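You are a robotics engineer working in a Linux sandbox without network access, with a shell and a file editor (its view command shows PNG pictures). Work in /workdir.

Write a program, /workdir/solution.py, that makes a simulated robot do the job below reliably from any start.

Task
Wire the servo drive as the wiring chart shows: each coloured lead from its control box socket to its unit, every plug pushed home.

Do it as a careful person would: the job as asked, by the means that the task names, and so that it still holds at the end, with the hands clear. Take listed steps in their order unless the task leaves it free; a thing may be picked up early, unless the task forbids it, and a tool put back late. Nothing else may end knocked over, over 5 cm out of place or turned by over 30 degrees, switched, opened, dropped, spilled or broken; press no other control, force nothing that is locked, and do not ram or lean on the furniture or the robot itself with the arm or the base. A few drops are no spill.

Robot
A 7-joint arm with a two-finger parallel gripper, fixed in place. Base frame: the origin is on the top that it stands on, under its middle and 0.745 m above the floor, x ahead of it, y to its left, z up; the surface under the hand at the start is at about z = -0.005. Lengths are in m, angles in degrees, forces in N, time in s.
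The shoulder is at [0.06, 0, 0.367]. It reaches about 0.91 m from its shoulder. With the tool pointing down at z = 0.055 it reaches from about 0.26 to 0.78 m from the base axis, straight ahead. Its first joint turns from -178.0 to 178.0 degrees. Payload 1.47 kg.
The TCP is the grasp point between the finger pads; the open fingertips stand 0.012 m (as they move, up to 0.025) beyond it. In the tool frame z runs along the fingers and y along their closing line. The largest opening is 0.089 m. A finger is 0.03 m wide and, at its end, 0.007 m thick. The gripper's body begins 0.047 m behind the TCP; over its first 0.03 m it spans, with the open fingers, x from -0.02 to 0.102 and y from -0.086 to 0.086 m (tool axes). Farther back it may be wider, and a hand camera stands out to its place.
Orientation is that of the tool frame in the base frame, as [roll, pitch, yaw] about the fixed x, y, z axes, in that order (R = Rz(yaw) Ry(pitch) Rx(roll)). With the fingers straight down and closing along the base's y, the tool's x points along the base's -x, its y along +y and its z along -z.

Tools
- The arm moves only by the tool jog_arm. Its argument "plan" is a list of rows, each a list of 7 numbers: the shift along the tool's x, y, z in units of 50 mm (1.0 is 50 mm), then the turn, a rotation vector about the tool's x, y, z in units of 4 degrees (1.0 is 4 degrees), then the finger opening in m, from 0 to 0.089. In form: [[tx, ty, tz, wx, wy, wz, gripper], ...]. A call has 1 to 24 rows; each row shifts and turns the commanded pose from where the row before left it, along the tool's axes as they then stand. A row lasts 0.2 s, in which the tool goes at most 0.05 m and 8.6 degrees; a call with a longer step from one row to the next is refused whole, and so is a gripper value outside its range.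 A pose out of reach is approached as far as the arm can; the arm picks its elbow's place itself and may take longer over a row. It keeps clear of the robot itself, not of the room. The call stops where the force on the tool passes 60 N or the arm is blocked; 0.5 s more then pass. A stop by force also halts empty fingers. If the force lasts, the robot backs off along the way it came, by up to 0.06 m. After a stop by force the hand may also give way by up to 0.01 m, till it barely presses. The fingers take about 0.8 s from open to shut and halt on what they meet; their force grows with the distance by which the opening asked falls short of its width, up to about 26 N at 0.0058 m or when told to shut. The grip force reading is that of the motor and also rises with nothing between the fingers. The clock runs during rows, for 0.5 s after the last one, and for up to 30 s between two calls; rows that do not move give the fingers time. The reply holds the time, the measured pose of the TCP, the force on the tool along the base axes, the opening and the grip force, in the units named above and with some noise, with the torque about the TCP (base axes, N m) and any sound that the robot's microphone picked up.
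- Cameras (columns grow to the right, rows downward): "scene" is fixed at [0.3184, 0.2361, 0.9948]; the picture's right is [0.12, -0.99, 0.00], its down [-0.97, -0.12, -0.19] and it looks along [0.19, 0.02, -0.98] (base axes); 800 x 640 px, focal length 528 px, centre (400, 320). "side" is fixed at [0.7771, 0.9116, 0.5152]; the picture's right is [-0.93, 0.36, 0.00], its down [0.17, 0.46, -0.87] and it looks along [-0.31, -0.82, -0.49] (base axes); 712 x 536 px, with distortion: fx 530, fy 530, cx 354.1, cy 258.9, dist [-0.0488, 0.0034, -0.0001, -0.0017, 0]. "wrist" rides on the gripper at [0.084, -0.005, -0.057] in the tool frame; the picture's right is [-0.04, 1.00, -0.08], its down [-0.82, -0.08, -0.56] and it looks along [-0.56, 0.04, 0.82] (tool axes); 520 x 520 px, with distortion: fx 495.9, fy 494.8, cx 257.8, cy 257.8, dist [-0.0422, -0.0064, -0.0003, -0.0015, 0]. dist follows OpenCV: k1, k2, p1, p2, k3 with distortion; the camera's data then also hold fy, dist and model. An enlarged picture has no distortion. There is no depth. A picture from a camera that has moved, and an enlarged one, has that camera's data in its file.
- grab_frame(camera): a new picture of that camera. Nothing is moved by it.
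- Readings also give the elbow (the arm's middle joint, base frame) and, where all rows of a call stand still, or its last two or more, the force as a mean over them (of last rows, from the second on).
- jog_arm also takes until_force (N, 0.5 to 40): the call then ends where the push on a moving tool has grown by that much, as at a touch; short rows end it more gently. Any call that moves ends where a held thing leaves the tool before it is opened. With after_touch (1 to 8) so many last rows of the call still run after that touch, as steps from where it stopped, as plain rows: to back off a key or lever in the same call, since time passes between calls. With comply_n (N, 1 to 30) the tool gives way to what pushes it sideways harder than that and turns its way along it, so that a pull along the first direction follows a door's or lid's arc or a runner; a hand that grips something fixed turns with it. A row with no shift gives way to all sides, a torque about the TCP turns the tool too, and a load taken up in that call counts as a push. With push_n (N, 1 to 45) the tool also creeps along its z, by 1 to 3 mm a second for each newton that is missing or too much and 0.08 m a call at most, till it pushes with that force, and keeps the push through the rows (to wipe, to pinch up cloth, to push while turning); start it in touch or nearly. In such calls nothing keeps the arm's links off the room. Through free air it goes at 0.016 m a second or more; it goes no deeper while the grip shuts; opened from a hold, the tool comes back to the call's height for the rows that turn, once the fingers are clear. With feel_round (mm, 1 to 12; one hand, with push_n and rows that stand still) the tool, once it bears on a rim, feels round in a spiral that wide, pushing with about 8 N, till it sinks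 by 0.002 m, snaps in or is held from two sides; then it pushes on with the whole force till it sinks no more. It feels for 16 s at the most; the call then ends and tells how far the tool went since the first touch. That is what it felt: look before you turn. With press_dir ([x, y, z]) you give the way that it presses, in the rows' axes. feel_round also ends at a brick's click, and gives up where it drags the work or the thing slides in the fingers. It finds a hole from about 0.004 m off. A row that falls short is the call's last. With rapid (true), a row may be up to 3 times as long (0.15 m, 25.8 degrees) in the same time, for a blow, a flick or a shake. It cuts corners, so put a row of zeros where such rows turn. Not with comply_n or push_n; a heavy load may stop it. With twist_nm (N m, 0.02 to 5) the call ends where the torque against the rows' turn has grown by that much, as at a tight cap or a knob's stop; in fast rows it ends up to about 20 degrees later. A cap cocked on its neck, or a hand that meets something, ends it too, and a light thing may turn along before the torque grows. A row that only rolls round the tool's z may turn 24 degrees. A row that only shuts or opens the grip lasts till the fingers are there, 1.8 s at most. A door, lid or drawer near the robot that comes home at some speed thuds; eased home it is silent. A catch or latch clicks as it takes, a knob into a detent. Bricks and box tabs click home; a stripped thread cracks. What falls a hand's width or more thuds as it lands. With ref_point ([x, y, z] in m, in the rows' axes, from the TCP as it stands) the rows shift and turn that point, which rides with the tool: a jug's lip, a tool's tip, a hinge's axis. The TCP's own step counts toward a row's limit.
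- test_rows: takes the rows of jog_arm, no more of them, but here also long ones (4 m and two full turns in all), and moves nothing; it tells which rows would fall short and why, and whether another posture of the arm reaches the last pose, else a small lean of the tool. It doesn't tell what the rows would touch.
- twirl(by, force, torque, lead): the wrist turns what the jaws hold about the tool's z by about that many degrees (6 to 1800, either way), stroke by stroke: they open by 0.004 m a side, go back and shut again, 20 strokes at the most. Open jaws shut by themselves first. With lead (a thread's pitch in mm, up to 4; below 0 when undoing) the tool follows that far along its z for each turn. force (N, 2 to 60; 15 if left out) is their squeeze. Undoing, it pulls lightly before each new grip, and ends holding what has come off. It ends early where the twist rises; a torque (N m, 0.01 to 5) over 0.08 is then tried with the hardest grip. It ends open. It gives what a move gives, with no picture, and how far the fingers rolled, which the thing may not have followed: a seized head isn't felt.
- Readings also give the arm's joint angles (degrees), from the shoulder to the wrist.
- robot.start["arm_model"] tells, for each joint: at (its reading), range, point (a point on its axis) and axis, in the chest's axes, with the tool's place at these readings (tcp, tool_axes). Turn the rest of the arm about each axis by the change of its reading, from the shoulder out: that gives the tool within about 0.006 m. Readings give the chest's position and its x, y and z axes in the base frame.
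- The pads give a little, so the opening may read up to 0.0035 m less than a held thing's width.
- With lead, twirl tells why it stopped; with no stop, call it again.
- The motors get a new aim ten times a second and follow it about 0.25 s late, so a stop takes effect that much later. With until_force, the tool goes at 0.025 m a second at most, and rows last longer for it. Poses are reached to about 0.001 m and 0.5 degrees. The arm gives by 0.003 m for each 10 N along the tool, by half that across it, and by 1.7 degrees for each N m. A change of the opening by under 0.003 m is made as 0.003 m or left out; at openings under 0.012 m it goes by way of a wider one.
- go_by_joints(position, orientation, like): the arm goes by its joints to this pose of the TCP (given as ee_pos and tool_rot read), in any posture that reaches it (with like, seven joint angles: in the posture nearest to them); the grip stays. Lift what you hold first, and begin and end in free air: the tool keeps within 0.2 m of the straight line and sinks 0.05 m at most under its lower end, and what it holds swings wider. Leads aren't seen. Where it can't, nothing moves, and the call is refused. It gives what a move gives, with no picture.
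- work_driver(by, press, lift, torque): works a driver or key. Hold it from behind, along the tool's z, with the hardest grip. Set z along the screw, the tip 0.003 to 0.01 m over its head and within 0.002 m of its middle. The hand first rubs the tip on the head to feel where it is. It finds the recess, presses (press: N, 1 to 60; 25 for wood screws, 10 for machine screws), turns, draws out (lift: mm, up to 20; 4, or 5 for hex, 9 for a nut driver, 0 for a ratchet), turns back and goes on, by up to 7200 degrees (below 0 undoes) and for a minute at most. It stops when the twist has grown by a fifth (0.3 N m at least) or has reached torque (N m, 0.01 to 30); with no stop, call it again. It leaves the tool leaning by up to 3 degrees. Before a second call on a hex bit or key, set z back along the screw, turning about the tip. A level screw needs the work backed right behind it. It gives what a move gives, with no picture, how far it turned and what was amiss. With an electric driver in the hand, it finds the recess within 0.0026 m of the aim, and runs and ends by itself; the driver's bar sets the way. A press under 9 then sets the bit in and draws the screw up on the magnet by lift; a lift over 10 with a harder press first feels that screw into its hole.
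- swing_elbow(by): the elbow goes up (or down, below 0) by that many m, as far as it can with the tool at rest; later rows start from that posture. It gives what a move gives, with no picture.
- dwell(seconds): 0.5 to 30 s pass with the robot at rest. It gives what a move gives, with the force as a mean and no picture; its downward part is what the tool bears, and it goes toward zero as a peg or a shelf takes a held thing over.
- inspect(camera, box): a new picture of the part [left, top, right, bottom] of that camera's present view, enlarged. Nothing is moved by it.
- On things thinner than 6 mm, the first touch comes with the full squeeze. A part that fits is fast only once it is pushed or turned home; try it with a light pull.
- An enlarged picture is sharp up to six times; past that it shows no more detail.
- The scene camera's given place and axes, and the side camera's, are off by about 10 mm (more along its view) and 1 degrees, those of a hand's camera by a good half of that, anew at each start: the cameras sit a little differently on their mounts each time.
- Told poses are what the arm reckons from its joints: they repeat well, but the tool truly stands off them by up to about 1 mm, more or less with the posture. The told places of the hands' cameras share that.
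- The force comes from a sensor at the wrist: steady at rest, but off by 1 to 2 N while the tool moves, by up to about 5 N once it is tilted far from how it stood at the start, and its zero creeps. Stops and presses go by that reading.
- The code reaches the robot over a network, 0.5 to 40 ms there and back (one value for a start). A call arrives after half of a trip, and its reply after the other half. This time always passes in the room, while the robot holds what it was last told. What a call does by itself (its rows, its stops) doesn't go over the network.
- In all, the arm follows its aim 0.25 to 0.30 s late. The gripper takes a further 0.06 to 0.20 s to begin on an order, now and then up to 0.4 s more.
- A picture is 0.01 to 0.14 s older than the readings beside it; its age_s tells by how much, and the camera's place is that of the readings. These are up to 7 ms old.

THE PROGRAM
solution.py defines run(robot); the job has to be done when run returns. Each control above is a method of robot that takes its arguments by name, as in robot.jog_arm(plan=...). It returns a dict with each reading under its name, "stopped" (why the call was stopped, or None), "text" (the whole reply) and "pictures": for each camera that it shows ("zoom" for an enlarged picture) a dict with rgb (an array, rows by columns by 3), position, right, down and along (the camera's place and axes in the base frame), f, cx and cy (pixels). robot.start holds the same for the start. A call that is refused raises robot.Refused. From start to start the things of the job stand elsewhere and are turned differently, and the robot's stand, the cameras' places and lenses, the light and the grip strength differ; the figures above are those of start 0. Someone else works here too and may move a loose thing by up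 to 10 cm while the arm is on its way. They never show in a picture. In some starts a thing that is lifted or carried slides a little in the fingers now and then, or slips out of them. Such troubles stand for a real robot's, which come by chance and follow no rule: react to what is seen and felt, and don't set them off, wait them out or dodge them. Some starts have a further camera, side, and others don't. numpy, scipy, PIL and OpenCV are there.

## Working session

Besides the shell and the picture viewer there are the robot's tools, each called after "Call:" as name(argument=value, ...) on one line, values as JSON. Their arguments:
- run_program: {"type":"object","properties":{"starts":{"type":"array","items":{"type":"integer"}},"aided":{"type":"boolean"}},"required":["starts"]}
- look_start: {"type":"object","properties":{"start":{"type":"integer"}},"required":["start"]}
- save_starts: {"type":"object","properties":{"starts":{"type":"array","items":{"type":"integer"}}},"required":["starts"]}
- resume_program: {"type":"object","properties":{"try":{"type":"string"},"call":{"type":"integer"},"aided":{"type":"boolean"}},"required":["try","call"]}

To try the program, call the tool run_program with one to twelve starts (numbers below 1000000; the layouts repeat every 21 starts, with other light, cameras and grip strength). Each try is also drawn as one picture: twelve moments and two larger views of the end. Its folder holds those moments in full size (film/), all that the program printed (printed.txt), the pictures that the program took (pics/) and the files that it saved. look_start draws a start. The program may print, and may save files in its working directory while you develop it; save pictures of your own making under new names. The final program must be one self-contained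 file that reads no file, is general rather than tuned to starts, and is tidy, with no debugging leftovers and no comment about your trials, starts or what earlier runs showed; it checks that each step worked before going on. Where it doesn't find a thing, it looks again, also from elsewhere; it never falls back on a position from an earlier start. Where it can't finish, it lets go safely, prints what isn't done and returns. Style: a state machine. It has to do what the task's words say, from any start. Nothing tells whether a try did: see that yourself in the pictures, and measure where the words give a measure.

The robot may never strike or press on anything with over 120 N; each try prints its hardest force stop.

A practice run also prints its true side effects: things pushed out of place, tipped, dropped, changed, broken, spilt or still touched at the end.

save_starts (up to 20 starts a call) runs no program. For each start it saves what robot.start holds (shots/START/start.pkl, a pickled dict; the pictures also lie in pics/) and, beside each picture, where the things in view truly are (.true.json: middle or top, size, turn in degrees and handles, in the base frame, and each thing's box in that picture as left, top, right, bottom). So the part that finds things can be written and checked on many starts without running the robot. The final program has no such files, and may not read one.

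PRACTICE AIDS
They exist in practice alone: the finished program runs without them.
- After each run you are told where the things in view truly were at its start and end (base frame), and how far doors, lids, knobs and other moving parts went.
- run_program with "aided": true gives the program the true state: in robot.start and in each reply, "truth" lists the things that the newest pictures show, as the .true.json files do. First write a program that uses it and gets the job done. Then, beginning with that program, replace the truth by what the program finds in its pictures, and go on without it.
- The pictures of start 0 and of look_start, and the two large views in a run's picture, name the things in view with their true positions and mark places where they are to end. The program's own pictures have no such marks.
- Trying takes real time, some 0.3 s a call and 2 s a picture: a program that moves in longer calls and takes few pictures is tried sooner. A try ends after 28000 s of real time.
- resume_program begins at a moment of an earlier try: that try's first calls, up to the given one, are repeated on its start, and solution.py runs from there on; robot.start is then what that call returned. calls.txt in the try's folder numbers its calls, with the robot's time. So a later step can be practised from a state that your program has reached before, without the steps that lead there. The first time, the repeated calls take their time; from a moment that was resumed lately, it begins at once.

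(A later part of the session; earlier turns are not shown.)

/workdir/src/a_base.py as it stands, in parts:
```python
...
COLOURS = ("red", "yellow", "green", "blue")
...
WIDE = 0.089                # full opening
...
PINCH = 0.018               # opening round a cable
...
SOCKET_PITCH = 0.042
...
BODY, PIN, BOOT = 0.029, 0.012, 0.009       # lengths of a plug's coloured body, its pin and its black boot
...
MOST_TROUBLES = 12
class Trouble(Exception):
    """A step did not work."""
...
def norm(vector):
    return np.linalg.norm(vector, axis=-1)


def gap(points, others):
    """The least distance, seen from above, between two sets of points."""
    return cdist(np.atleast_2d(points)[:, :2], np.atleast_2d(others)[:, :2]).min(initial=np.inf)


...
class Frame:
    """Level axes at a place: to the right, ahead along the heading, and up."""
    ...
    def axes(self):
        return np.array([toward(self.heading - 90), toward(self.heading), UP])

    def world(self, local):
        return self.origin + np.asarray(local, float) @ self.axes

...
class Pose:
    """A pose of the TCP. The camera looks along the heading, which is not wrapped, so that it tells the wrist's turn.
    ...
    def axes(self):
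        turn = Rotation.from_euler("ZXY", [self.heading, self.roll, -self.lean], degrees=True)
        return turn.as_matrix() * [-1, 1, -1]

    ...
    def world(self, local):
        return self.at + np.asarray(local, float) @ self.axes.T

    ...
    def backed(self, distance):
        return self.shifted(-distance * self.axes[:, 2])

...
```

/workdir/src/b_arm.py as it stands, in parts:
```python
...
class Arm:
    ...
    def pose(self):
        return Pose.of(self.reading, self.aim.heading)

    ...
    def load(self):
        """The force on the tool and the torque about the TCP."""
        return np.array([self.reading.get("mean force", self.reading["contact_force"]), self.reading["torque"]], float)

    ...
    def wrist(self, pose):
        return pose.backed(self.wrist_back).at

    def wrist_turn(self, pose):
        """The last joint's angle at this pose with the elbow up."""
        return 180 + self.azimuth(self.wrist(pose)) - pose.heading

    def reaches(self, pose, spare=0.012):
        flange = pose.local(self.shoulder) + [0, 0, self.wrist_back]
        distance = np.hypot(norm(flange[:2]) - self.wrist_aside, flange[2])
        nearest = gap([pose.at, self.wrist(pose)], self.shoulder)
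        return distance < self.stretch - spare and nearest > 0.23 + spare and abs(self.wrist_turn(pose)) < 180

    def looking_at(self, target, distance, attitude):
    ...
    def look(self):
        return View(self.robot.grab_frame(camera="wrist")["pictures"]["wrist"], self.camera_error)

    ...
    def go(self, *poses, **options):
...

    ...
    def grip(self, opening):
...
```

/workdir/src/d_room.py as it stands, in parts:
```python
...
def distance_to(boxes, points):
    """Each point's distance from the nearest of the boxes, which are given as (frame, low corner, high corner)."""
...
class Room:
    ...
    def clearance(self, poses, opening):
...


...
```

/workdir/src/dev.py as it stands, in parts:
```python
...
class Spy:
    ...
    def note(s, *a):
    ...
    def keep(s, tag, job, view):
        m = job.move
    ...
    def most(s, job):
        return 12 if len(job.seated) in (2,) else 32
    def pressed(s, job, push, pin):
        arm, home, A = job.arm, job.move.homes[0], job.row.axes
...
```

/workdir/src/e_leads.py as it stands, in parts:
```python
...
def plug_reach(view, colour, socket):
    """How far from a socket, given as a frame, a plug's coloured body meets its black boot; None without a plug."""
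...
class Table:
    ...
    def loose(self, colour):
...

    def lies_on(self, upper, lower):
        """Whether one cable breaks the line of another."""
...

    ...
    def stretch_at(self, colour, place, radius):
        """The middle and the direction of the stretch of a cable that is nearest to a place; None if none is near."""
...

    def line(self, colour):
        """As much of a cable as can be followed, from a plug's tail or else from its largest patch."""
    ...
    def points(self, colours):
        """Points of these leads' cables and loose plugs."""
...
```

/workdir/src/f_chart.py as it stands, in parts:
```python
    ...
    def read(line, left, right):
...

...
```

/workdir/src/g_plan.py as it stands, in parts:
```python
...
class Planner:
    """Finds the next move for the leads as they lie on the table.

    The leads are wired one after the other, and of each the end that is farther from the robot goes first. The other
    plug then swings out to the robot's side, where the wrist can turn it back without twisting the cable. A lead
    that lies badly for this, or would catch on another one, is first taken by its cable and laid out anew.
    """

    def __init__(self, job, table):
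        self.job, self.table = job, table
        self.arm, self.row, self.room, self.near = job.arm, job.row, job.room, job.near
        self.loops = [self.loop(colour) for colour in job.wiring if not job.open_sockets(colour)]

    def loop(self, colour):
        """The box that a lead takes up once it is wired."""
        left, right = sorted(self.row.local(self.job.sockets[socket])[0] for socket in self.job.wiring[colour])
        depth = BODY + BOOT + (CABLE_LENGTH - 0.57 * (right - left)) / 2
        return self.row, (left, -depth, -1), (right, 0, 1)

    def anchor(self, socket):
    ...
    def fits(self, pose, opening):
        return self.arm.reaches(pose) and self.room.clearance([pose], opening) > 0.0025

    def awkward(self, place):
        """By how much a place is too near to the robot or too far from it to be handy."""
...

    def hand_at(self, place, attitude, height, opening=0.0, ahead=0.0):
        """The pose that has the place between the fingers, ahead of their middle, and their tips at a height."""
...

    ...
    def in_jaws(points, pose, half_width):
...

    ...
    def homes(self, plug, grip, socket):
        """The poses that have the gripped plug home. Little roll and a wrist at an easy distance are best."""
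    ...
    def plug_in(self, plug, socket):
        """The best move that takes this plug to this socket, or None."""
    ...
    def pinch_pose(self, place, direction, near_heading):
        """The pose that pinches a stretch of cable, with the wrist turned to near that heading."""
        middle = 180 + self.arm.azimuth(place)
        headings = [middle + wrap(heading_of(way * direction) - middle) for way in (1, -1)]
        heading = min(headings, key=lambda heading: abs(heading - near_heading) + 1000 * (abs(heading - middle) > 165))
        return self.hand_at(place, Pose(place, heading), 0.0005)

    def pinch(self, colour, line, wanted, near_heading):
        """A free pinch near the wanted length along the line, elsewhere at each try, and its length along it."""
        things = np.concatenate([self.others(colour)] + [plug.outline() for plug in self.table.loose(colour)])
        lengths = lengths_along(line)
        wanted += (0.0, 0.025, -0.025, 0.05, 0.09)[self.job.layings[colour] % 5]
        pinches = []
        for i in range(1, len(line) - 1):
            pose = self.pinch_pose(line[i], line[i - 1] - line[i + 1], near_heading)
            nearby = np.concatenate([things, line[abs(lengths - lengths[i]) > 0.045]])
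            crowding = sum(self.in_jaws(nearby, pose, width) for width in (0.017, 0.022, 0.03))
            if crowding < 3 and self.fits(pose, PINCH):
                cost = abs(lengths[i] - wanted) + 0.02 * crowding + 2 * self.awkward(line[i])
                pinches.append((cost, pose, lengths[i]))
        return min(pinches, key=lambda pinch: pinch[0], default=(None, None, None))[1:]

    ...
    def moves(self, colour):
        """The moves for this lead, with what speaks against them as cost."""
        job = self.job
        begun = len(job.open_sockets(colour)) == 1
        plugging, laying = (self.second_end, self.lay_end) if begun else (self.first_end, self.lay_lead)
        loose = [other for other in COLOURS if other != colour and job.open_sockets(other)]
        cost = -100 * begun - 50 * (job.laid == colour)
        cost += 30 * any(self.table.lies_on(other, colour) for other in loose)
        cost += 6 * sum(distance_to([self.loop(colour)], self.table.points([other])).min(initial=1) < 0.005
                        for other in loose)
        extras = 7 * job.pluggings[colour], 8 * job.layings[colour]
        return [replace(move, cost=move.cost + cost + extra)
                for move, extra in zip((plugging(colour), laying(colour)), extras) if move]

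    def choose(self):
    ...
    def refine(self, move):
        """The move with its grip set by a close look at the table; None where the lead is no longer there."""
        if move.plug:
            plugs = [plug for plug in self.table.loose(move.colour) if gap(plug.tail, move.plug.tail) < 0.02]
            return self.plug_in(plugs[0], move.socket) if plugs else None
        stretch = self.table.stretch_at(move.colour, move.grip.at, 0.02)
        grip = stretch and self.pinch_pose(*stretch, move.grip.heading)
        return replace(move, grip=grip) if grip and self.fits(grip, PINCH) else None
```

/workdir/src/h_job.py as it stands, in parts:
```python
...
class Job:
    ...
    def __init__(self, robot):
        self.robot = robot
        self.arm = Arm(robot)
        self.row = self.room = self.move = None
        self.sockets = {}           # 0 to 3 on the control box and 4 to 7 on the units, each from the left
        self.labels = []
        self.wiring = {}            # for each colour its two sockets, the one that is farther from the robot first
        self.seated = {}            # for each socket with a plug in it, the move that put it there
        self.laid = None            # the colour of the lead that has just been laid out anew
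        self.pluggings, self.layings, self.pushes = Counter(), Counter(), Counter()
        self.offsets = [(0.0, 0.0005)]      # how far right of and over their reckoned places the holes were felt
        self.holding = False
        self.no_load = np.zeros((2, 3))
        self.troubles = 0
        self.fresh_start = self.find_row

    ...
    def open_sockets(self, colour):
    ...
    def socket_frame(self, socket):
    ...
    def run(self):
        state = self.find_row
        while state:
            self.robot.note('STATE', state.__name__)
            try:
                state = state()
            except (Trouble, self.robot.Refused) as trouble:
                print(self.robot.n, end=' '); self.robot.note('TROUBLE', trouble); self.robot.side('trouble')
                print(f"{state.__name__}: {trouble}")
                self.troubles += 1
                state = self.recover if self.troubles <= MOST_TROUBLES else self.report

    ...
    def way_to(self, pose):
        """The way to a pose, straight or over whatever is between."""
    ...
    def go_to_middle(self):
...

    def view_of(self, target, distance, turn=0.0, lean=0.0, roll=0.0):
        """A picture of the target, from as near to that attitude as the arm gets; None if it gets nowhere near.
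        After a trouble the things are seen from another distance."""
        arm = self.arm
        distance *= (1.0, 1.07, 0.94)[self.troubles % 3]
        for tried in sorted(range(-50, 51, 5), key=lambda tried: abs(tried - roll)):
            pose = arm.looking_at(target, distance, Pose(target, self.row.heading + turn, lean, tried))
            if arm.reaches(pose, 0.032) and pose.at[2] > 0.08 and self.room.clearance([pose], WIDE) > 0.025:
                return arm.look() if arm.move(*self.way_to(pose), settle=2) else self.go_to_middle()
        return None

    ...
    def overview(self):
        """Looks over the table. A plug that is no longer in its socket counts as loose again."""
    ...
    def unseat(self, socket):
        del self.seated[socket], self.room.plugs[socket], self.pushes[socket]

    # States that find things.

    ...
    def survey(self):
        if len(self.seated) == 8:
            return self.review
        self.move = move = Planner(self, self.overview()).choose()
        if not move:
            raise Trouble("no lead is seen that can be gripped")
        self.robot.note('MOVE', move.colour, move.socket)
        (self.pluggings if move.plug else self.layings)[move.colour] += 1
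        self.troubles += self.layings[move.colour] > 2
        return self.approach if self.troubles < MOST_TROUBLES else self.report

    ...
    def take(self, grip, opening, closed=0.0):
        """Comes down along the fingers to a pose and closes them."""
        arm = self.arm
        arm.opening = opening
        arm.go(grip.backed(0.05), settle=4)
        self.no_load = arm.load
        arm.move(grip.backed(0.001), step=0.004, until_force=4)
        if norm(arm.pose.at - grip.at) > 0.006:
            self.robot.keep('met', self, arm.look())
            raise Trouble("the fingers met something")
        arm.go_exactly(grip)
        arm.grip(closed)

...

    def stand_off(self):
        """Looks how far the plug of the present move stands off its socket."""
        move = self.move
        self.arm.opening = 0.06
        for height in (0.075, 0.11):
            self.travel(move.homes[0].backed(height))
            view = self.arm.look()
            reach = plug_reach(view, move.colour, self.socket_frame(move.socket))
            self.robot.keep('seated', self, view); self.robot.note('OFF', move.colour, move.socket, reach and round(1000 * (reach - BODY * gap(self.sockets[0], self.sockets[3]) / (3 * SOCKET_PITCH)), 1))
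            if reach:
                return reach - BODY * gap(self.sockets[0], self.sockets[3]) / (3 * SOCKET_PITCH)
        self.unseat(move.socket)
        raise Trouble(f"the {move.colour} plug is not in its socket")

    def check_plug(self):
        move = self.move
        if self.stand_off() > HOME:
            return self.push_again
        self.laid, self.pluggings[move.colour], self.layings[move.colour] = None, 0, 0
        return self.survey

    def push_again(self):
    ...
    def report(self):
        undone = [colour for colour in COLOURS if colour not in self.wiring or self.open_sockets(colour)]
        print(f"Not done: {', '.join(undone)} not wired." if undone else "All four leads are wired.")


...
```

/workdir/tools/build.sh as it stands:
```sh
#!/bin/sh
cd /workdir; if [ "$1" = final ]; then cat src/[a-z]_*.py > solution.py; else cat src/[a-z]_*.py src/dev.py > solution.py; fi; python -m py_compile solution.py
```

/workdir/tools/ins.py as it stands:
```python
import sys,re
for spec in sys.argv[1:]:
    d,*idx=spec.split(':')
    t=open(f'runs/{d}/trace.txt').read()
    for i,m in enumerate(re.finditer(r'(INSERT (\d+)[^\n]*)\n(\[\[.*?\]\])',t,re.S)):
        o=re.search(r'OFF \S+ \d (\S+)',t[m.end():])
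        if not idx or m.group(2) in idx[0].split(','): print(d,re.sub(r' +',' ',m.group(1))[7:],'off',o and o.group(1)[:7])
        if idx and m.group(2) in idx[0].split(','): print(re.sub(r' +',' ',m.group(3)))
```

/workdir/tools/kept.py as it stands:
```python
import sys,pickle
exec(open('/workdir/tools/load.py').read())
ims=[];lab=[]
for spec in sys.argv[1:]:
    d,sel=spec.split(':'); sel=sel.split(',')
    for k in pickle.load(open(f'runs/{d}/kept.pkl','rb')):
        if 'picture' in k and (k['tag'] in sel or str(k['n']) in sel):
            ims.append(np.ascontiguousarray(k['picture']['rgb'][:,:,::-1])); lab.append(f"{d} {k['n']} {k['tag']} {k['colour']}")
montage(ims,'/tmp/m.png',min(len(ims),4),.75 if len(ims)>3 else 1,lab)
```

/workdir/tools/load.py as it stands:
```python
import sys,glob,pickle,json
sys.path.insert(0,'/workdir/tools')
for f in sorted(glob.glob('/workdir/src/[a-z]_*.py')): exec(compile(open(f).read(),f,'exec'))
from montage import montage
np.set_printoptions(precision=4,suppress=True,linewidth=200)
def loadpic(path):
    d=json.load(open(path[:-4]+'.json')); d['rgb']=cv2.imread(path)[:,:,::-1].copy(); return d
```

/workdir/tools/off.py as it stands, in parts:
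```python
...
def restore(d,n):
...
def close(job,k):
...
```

```bash
cd /workdir && python tools/ins.py 016_start5:82; python tools/ins.py 016_start5; grep -n "TROUBLE" -B6 runs/016_start7/trace.txt | head -30 | cut -c1-260
```

```text
016_start5 82 blue 1 roll 0 first [-0.3 -8.9 0.4] end [-0.1 -1.2 -0.1 -2.5 -1.5] max 29.0  off 0.3
[[ 6. -0.3 -8.9 0.4 -0.9 -3.5 -0.2 -0.05 -0.02 -0.1 -0.2 16.4 ]
 [ 9. 0.1 -7.7 0.2 -0.5 -5.2 0.4 -0.03 -0. -0.7 -0.6 16.4 ]
 [ 12. 0. -5.9 0.1 -1.1 -7.2 1.5 -0.08 -0. -0.8 -0.6 16.4 ]
 [ 16. 0.1 -4.8 0. -3. -12.3 4. -0.05 0. -1.9 -0.7 16.4 ]
 [ 20. -0.1 -4.4 -0.2 -1.8 -15.4 2.7 -0.04 -0.02 -2.3 -1. 16.4 ]
 [ 24. -0.1 -3.3 0.1 -2.5 -18.8 3.8 -0.03 -0.01 -2.8 -1.2 16.4 ]
 [ 28. -0.1 -3.2 0. -2.7 -25. 4.3 0.07 0. -3.2 -1.4 16.4 ]
 [ 32. -0.1 -3.1 -0. -3.2 -29. 4.4 0.09 0.02 -3.5 -1.5 16.4 ]
 [ 32. -0. -1.4 -0.2 -0.5 -27.4 1.1 0.08 0.09 -3. -1.7 16.4 ]
 [ 2. -0. -1.3 -0.2 -0.4 -0.4 -0.7 -0.03 0.01 -2.3 -1.6 16.4 ]
 [ 0. -0.1 -1.2 -0.1 -0.5 -0.4 0.1 0.06 -0. -2.5 -1.5 16.4 ]]
016_start5 82 blue 1 roll 0 first [-0.3 -8.9 0.4] end [-0.1 -1.2 -0.1 -2.5 -1.5] max 29.0  off 0.3
016_start5 115 blue 5 roll 25 first [-0.1 -9. -0. ] end [-0.1 -5.3 0.1 1.5 -1.2] max 10.0  off 6.7
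016_start5 134 blue 5 roll 25 first [-0. -6.7 -0.3] end [-0.2 -0.8 -0.1 -1.2 -0.1] max 17.0 snap off 0.7
016_start5 175 yellow 6 roll -25 first [ 0.1 -9.1 0.1] end [-0.4 0.4 0. -1.2 -0.8] max 23.7 snap off -0.5
016_start5 213 yellow 3 roll 0 first [ 0.1 -8.3 0.4] end [-0.1 -1. 0.4 -0.3 -0.3] max 17.5 snap off 1.1
016_start5 279 green 7 roll -20 first [-0. -9.4 0.1] end [-0.2 0.2 0. 1.8 0.1] max 19.4 snap off 0.3
016_start5 347 green 2 roll 0 first [-0.1 -9.1 0.5] end [-0. 0.7 -0. 1.2 -0.6] max 20.9 snap off -0.3
016_start5 414 red 0 roll 0 first [-0.1 -9.4 0. ] end [-0.2 0.2 -0.1 0.1 -1. ] max 22.6 snap off 0.1
016_start5 451 red 4 roll -25 first [ 0.3 -9.4 0.4] end [-0.3 0.1 0.6 0.6 1.1] max 22.2 snap off 0.3
685-  472 jog_arm {'plan': 7} 914.6 [0.2251, -0.4037, 0.2911] [-180.0, 0.2, -179.6] F [-0.8, -0.2, -0.3] g 0.0889 q [-63, -4, -5, 128, 0, 56, 112] []
686-  473 jog_arm {'plan': 8} 916.8 [0.3673, -0.3401, 0.1262] [-179.8, 3.9, -179.6] F [-0.9, 0.0, 0.0] g 0.0596 q [-55, 17, 6, 134, 2, 26, 128] []
687-  474 grab_frame {'camera': 'wrist'} []
688-OFF red 0 1.3
689-  475 jog_arm {'plan': 6} 918.6 [0.2251, -0.4039, 0.2915] [-179.9, 0.2, -179.7] F [-1.0, -0.5, -0.3] g 0.0889 q [-64, -4, -4, 128, 0, 56, 112] []
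690-  476 jog_arm {'plan': 12} 920.8 [0.321, -0.1596, 0.1603] [-161.0, 8.2, -176.8] F [-1.0, -0.3, -0.1] g 0.0596 q [-61, -22, 41, 175, -2, 6, 160] ["out of reach, approached as far as the arm can: row 8 (row 8: the arm would meet the robot's body; short by 0.
691:TROUBLE the arm fell short
--
705-  485 jog_arm {'plan': 7} 932.3 [0.2245, -0.4044, 0.291] [179.8, 0.4, -179.7] F [-0.9, 0.2, -0.6] g 0.0889 q [-62, -4, -6, 128, 0, 56, 112] []
706-  486 jog_arm {'plan': 8} 934.5 [0.3681, -0.3401, 0.1269] [-180.0, 4.3, -179.6] F [-0.8, 0.1, -0.1] g 0.0596 q [-53, 17, 5, 134, 4, 26, 127] []
707-  487 grab_frame {'camera': 'wrist'} []
708-OFF red 0 1.5
709-  488 jog_arm {'plan': 6} 936.4 [0.2251, -0.4047, 0.2902] [179.9, 0.4, -179.6] F [-0.7, 0.4, -0.7] g 0.0889 q [-62, -4, -6, 128, 0, 56, 112] []
710-  489 jog_arm {'plan': 12} 938.6 [0.3211, -0.1589, 0.1602] [-161.1, 8.8, -176.9] F [-0.9, 0.0, -0.1] g 0.0596 q [-60, -22, 40, 176, -2, 6, 160] ["out of reach, approached as far as the arm can: row 8 (row 8: the arm would meet the robot's body; short by 0.
711:TROUBLE the arm fell short
--
725-  498 jog_arm {'plan': 7} 950.2 [0.2263, -0.4043, 0.2922] [-180.0, 0.3, -179.4] F [-0.7, -0.2, 0.2] g 0.0884 q [-61, -4, -7, 127, 0, 56, 112] []
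726-  499 jog_arm {'plan': 8} 952.3 [0.3687, -0.3402, 0.1273] [179.9, 4.1, -179.3] F [-1.1, 0.3, -0.4] g 0.0596 q [-53, 17, 4, 133, 4, 27, 127] []
727-  500 grab_frame {'camera': 'wrist'} []
728-OFF red 0 1.1
729-  501 jog_arm {'plan': 6} 954.2 [0.2262, -0.4039, 0.2919] [-179.9, 0.5, -179.3] F [-0.6, 0.2, -0.4] g 0.0884 q [-62, -4, -6, 128, 0, 56, 112] []
730-  502 jog_arm {'plan': 12} 956.4 [0.3214, -0.1593, 0.1601] [-160.8, 8.5, -176.6] F [-0.7, 0.1, -0.1] g 0.0596 q [-60, -21, 38, 175, -8, 6, 164] ["out of reach, approached as far as the arm can: row 8 (row 8: the arm would meet the robot's body; short by 0.
731:TROUBLE the arm fell short
--
745-  511 jog_arm {'plan': 7} 969.7 [0.2267, -0.4043, 0.2912] [179.9, 0.0, -179.7] F [-0.5, 0.2, -0.4] g 0.0889 q [-62, -4, -6, 127, 0, 56, 112] []
746-  512 jog_arm {'plan': 8} 971.9 [0.3688, -0.34, 0.1269] [-180.0, 4.2, -179.6] F [-0.7, 0.0, -0.2] g 0.0596 q [-53, 17, 5, 134, 4, 26, 127] []
747-  513 grab_frame {'camera': 'wrist'} []
748-OFF red 0 0.9
749-  514 jog_arm {'plan': 6} 973.8 [0.2263, -0.4038, 0.2909] [-180.0, 0.2, -179.5] F [-1.0, -0.2, -0.4] g 0.0889 q [-62, -4, -6, 128, 0, 56, 112] []
750-  515 jog_arm {'plan': 12} 975.9 [0.3232, -0.1569, 0.1596] [-160.9, 8.6, -176.8] F [-0.8, -0.1, -0.2] g 0.0596 q [-60, -21, 39, 175, -7, 6, 164] ["out of reach, approached as far as the arm can: row 8 (row 8: the arm would meet the robot's body; short by 0
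```

View /workdir/runs/016_start9/film.png

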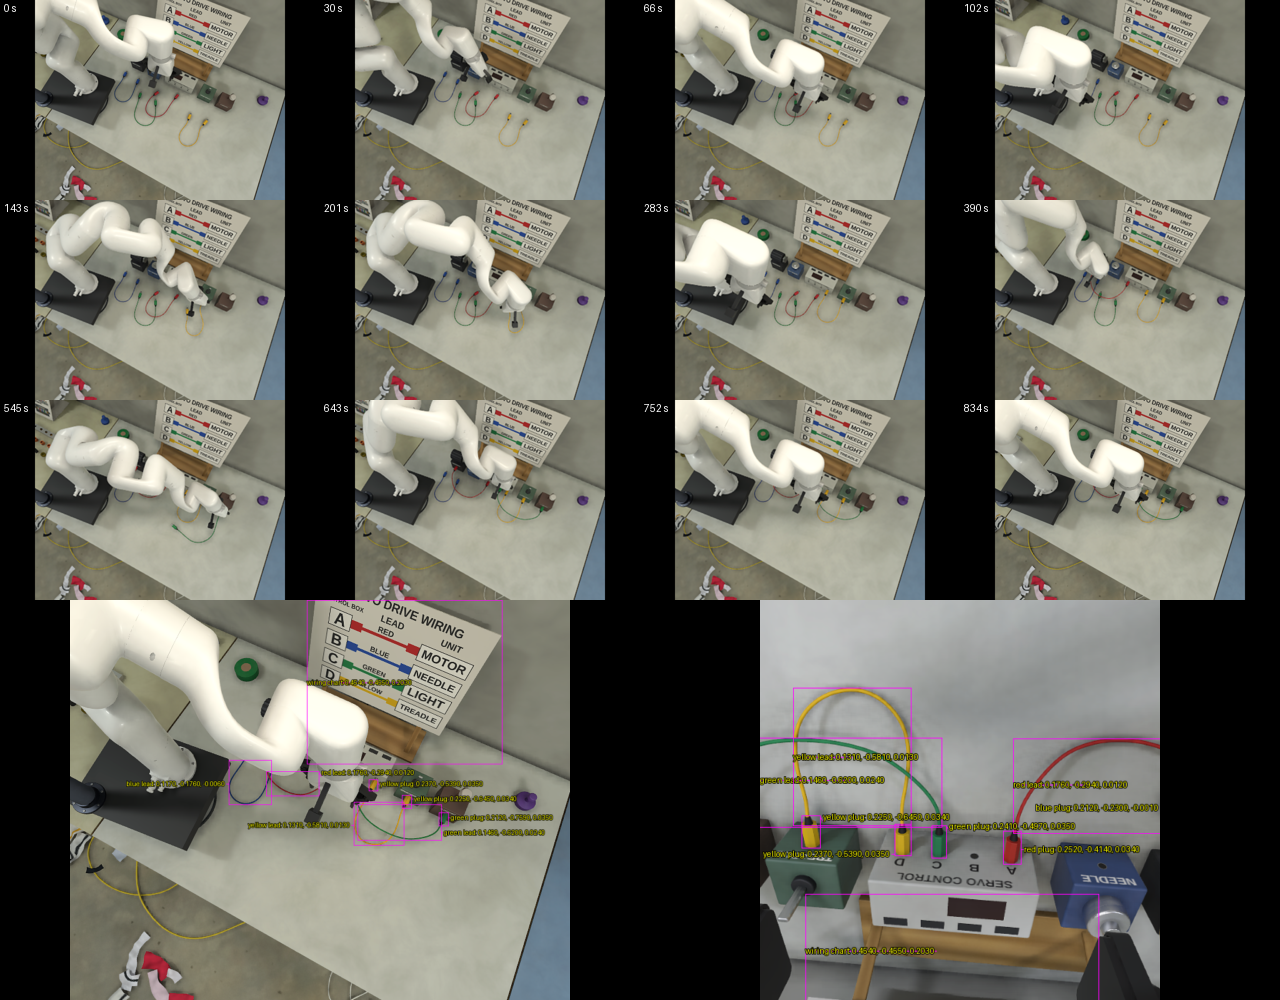

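```bash
cd /workdir && python tools/montage.py /tmp/m.png 2 1 runs/016_start9/plan0067.png runs/016_start9/plan0176.png runs/016_start9/plan0261.png runs/016_start9/plan0368.png; python - <<'E'
import pickle,numpy as np
np.set_printoptions(precision=4,suppress=True)
s=pickle.load(open('/workdir/shots/9/start.pkl','rb'))
print(s['arm_model']); print(s['chest position'])
L=pickle.load(open('/workdir/runs/016_start7/log.pkl','rb'))
for l in L:
    if l['n']==476: print(l['reply']['text'])
E
```

```text
{'at': [-78.19, -8.61, 3.77, 131.41, 0.65, 57.29, 105.23], 'range': [[-175.0, 175.0], [-116.0, 118.0], [-175.0, 175.0], [-3.0, 181.0], [-175.0, 175.0], [-95.0, 178.0], [-175.0, 175.0]], 'point': [[0.06, 0.0, 0.0], [0.06, 0.0, 0.0], [0.051, 0.0429, 0.2897], [0.065, -0.0071, 0.2976], [0.1522, -0.3252, 0.1771], [0.1522, -0.3252, 0.1771], [0.172, -0.3984, 0.0799]], 'axis': [[0.0, 0.0, 1.0], [0.9788, 0.2047, 0.0], [-0.0306, 0.1465, 0.9887], [0.9634, 0.2678, -0.0098], [0.22, -0.8111, -0.542], [0.9651, 0.2619, -0.0003], [-0.0008, 0.0017, -1.0]], 'slides': [False, False, False, False, False, False, False], 'tcp': [0.1719, -0.3981, -0.0699], 'tool_axes': [[-1.0, 0.0008, 0.0008], [0.0008, 1.0, 0.0017], [-0.0008, 0.0017, -1.0]]}
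[-0.0, 0.0001, 0.3669]
t: 920.8
ee_pos: [0.321, -0.1596, 0.1603]
tool_rot: [-161.0, 8.2, -176.8]
contact_force: [-1.0, -0.3, -0.1]
torque: [0.07, -0.15, 0.08]
grip_width: 0.0596
gripper_force: 0.0
joint angles: [-60.7, -21.7, 40.6, 175.1, -2.1, 6.5, 159.9]
elbow: [0.0548, 0.079, 0.654]
out of reach, approached as far as the arm can: row 8 (row 8: the arm would meet the robot's body; short by 0.019 m and 1.0 degrees)
joints allow a turn about the tool's z of: [0.0, -360.0]
chest position: [-0.0, -0.0001, 0.367]
chest axes: [[1.0, 0.0, 0.0], [0.0, 1.0, 0.0], [0.0, 0.0, 1.0]]
```

View /tmp/m.png

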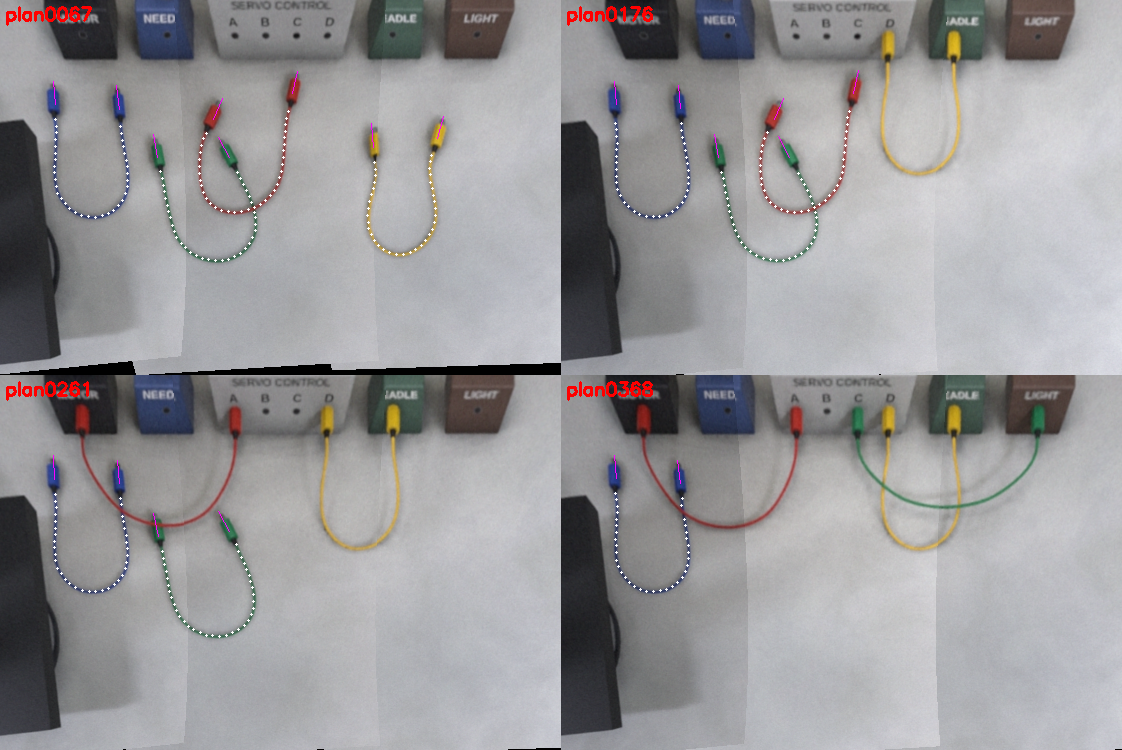

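```bash
cd /workdir && cat > tools/depth.py <<'E'
# true depth of each plug along the row heading at the end of an aided run
import sys
exec(open('/workdir/tools/load.py').read())
for d in sys.argv[1:]:
    K=pickle.load(open(f'/workdir/runs/{d}/kept.pkl','rb'))
    T=[k for k in K if k['tag']=='table'][-1]; row=Frame(**T['row'])
    out={}
    for k in K:
        if k['tag']=='seated':
            s=T['sockets'][k['socket']]
            P=[t for t in k['truth'] if 'plug' in t['name']]
            if not P: continue
            key=[x for x in P[0] if x in ('middle','top')][0]
            t=min(P,key=lambda t:norm(np.array(t[key])-s))
            out.setdefault(k['socket'],[]).append(round(1000*float((np.array(t[key])-s)@row.axes[1]),1))
    print(d,dict(sorted(out.items())))
E
python tools/depth.py 016_start5 016_start7 016_start1; python tools/kept.py 016_start9:lost 016_start1:lost
```

```text
Traceback (most recent call last):
  File "/workdir/tools/depth.py", line 13, in <module>
    key=[x for x in P[0] if x in ('middle','top')][0]
        ~~~~~~~~~~~~~~~~~~~~~~~~~~~~~~~~~~~~~~~~~~^^^
IndexError: list index out of range
```

View /tmp/m.png

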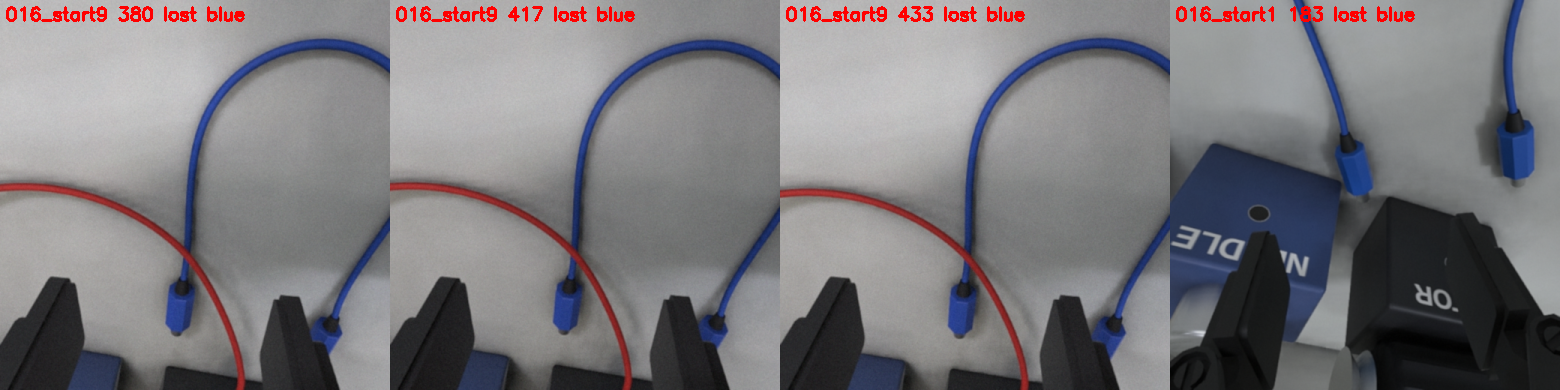

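```bash
cd /workdir && python - <<'E'
exec(open('/workdir/tools/off.py').read())
for d,n in (('016_start9',380),('016_start9',417),('016_start1',183)):
    job,table,K=restore(d,n); k=K[n]
    view,hand,T=close(job,k); P=Planner(job,T); g=Pose(**k['grip'])
    print(d,n,'planned: r',gap(job.arm.wrist(g),job.arm.shoulder),'clear',job.room.clearance([g],.024), 'plug',k['plug'])
    if k['plug'] is None:
        g=P.pinch_pose(*T.stretch_at('blue',g.at,.02),g.heading); print('  refined r',gap(g.at,job.arm.shoulder),job.room.clearance([g],PINCH))
    else: print([(p.frame,P.plug_in(p,k['socket']) is not None) for p in T.plugs])
print(k['truth'][0])
E
```

```text
016_start9 380 planned: r 0.2424771738970593 clear 0.046648045978035096 plug None
  refined r 0.24180802744500288 0.048921981619834354
016_start9 417 planned: r 0.2424771738970593 clear 0.04664985778685704 plug None
  refined r 0.24157440102322678 0.04863470664066222
016_start1 183 planned: r 0.3227844804982019 clear 0.002545071032819985 plug (array([ 0.3509, -0.2431,  0.0038]), np.float64(27.79630649753047), np.float64(0.028579959650320834))
[(Frame(origin=array([ 0.3083, -0.164 ,  0.0038]), heading=np.float64(37.36793605633939)), True), (Frame(origin=array([ 0.3506, -0.2441,  0.0038]), heading=np.float64(29.059800006120316)), False)]
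{'name': 'red lead', 'centre': [0.222, -0.542, -0.002], 'corners': [[0.296, -0.595, 0.004], [0.303, -0.456, 0.004], [0.185, -0.505, -0.003], [0.178, -0.591, -0.003]], 'top_z': 0.004}
```

```bash
cd /workdir && cp -r src src_v2 && python - <<'E'
import re
def sub(f,a,b):
    t=open(f).read(); assert t.count(a)==1,(f,a,t.count(a)); open(f,'w').write(t.replace(a,b))
f='src/b_arm.py'
sub(f,'''        nearest = gap([pose.at, self.wrist(pose)], self.shoulder)
        return distance < self.stretch - spare and nearest > 0.23 + spare and abs(self.wrist_turn(pose)) < 180
''','''        folded = gap(self.wrist(pose), self.shoulder) < 0.23 + spare
        return distance < self.stretch - spare and not folded and abs(self.wrist_turn(pose)) < 180
''')
sub(f,'def reaches(self, pose, spare=0.012):','def reaches(self, pose, spare):')
f='src/g_plan.py'
sub(f,'''    that lies badly for this, or would catch on another one, is first taken by its cable and laid out anew.
    """

    def __init__(self, job, table):
        self.job, self.table = job, table
''','''    that lies badly for this, or would catch on another one, is first taken by its cable and laid out anew.
    The margin is the room that is left for what a closer look may change.
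    """

    def __init__(self, job, table, margin=0.0):
        self.job, self.table, self.margin = job, table, margin
''')
sub(f,'''        return self.arm.reaches(pose) and self.room.clearance([pose], opening) > 0.0025
''','''        return (self.arm.reaches(pose, 0.012 + 2 * self.margin)
                and self.room.clearance([pose], opening) > 0.0022 + self.margin)
''')
sub(f,'''        """The pose that pinches a stretch of cable, with the wrist turned to near that heading."""''',
'''        """The most upright pose that pinches a stretch of cable, turned to near that heading; None if none fits."""''')
sub(f,'''        return self.hand_at(place, Pose(place, heading), 0.0005)

''','''        poses = (self.hand_at(place, Pose(place, heading, lean), 0.0005) for lean in (0, 8, -8, 16, -16))
        return next((pose for pose in poses if self.fits(pose, PINCH)), None)

''')
sub(f,'''            crowding = sum(self.in_jaws(nearby, pose, width) for width in (0.017, 0.022, 0.03))
            if crowding < 3 and self.fits(pose, PINCH):
                cost = abs(lengths[i] - wanted) + 0.02 * crowding + 2 * self.awkward(line[i])
''','''            if pose and not self.in_jaws(nearby, pose, 0.017):
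                cost = abs(lengths[i] - wanted) + 2 * self.awkward(line[i]) + 0.004 * abs(pose.lean)
                cost += 0.02 * sum(self.in_jaws(nearby, pose, width) for width in (0.022, 0.03))
                cost += self.job.robot.bias(pose)
''')
sub(f,'''        loose = [other for other in COLOURS if other != colour and job.open_sockets(other)]
        cost = -100 * begun - 50 * (job.laid == colour)
        cost += 30 * any(self.table.lies_on(other, colour) for other in loose)
        cost += 6 * sum(distance_to([self.loop(colour)], self.table.points([other])).min(initial=1) < 0.005
                        for other in loose)
''','''        loose = {other: self.table.points([other]) for other in COLOURS if other != colour and job.open_sockets(other)}
        covered = [points for points in loose.values() if distance_to([self.loop(colour)], points).min(initial=1) < 0.005]
        cost = -100 * begun - 50 * (job.laid == colour)
        cost += 30 * any(self.table.lies_on(other, colour) for other in loose)
        cost += sum(6 + 200 * self.awkward(points.mean(0)) for points in covered)
''')
sub(f,'''        return replace(move, grip=grip) if grip and self.fits(grip, PINCH) else None''','''        return grip and replace(move, grip=grip)''')
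f='src/h_job.py'
sub(f,'''        self.laid = None            # the''','''        self.home = set()           # the sockets whose plugs were seen to be home
        self.laid = None            # the''')
sub(f,'''state = self.recover if self.troubles <= MOST_TROUBLES else self.report''','''state = self.report if state == self.recover else self.recover''')
sub(f,'''            if arm.reaches(pose, 0.032) and pose.at[2] > 0.08 and self.room.clearance([pose], WIDE) > 0.025:
                return arm.look() if arm.move(*self.way_to(pose), settle=2) else self.go_to_middle()
''','''            in_the_open = pose.at[2] > 0.08 and gap(pose.at, arm.shoulder) > 0.26
            if in_the_open and arm.reaches(pose, 0.032) and self.room.clearance([pose], WIDE) > 0.025:
                return self.view_from(pose)
''')
sub(f,'''    def view_of(self, target''','''    def view_from(self, pose):
        """A picture from a pose; None, with the hand back in the middle, if the arm does not get there."""
        return self.arm.look() if self.arm.move(*self.way_to(pose), settle=2) else self.go_to_middle()

    def view_of(self, target''')
sub(f,'''        del self.seated[socket], self.room.plugs[socket], self.pushes[socket]
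''','''        del self.seated[socket], self.room.plugs[socket], self.pushes[socket]
        self.home.discard(socket)
''')
sub(f,'Planner(self, self.overview()).choose()','Planner(self, self.overview(), 0.0015).choose()')
sub(f,'''        arm.go(grip.backed(0.05), settle=4)
''','''        arm.go(*self.way_to(grip.backed(0.05)), settle=4)
''')
t=open(f).read()
a=t.index('    def stand_off(self):'); b=t.index('    def check_plug(self):')
t=t[:a]+'''    def plug_views(self):
        """Pictures of the plug of the present move, from close over it and then from farther off."""
        yield self.view_from(self.move.homes[0].backed(0.075))
        for distance in (0.23, 0.3):
            yield self.view_of(self.socket_frame(self.move.socket).world([0, -BODY, 0]), distance, lean=10)

    def stand_off(self):
        """Looks how far the plug of the present move stands off its socket."""
        move = self.move
        self.arm.opening = 0.06
        self.home.discard(move.socket)
        for view in filter(None, self.plug_views()):
            reach = plug_reach(view, move.colour, self.socket_frame(move.socket))
            self.robot.keep('seated', self, view); self.robot.note('OFF', move.colour, move.socket, reach and round(1000 * (reach - BODY * gap(self.sockets[0], self.sockets[3]) / (3 * SOCKET_PITCH)), 1))
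            if reach and not self.robot.more_views(self):
                return reach - BODY * gap(self.sockets[0], self.sockets[3]) / (3 * SOCKET_PITCH)
        self.unseat(move.socket)
        raise Trouble(f"the {move.colour} plug is not seen in its socket")

'''+t[b:]
open(f,'w').write(t)
sub(f,'''            return self.push_again
        self.laid, self''','''            return self.push_again
        self.home.add(move.socket)
        self.laid, self''')
sub(f,'''                return self.push_again
        self.go_to_middle()
''','''                return self.push_again
            self.home.add(self.move.socket)
        self.go_to_middle()
''')
sub(f,'''if colour not in self.wiring or self.open_sockets(colour)]
        print(f"Not done: {', '.join(undone)} not wired." if undone else "All four leads are wired.")''',
'''if colour not in self.wiring or set(self.wiring[colour]) - self.home]
        print(f"Not done, not home at both ends: {', '.join(undone)}." if undone else "All four leads are wired.")''')
f='src/dev.py'
sub(f,'''        return 12 if len(job.seated) in (2,) else 32
''','''        return 40
    def bias(s, pose):
        return -0.02 * abs(pose.lean)
    def more_views(s, job):
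        if len(job.home) < 7: return False
        s.mv = getattr(s, 'mv', 0) + 1
        if abs(job.arm.aim.lean - 10) > 1: return True
        return False
''')
E
sed -i "s/('middle','top')/('middle','centre','top')/" tools/depth.py; python tools/depth.py 016_start5 016_start7 016_start1; tools/build.sh
```

```text
016_start5 {0: [-13.2, -13.2], 1: [-14.6, -14.6], 2: [-13.0, -13.0], 3: [-14.4, -14.4], 4: [-13.9, -13.9], 5: [-18.8, -18.8, -12.9, -12.9], 6: [-13.6, -13.6], 7: [-12.6, -12.6]}
016_start7 {0: [-13.4, -13.4, -13.4, -13.4, -13.4, -13.4, -13.4, -13.4, -13.4, -13.4, -13.4, -13.4], 1: [-12.6, -12.6, -12.6, -12.6, -12.6, -12.6, -12.6, -12.6, -12.6, -12.6, -12.6, -12.6], 2: [-12.9], 3: [-12.2], 4: [-13.2], 5: [-18.9, -18.9, -12.9, -12.9, -12.9, -12.9, -12.9, -12.9, -12.9, -12.9, -12.9, -12.9, -12.9, -12.9], 6: [-12.6], 7: [-12.2]}
016_start1 {0: [-13.5, -13.5], 1: [-14.6, -14.6], 2: [-19.9, -19.9, -13.9, -13.9], 3: [-14.1, -14.1], 4: [-13.6, -13.6], 5: [-14.3, -14.2], 6: [-13.4, -13.4], 7: [-13.9, -13.9]}
```

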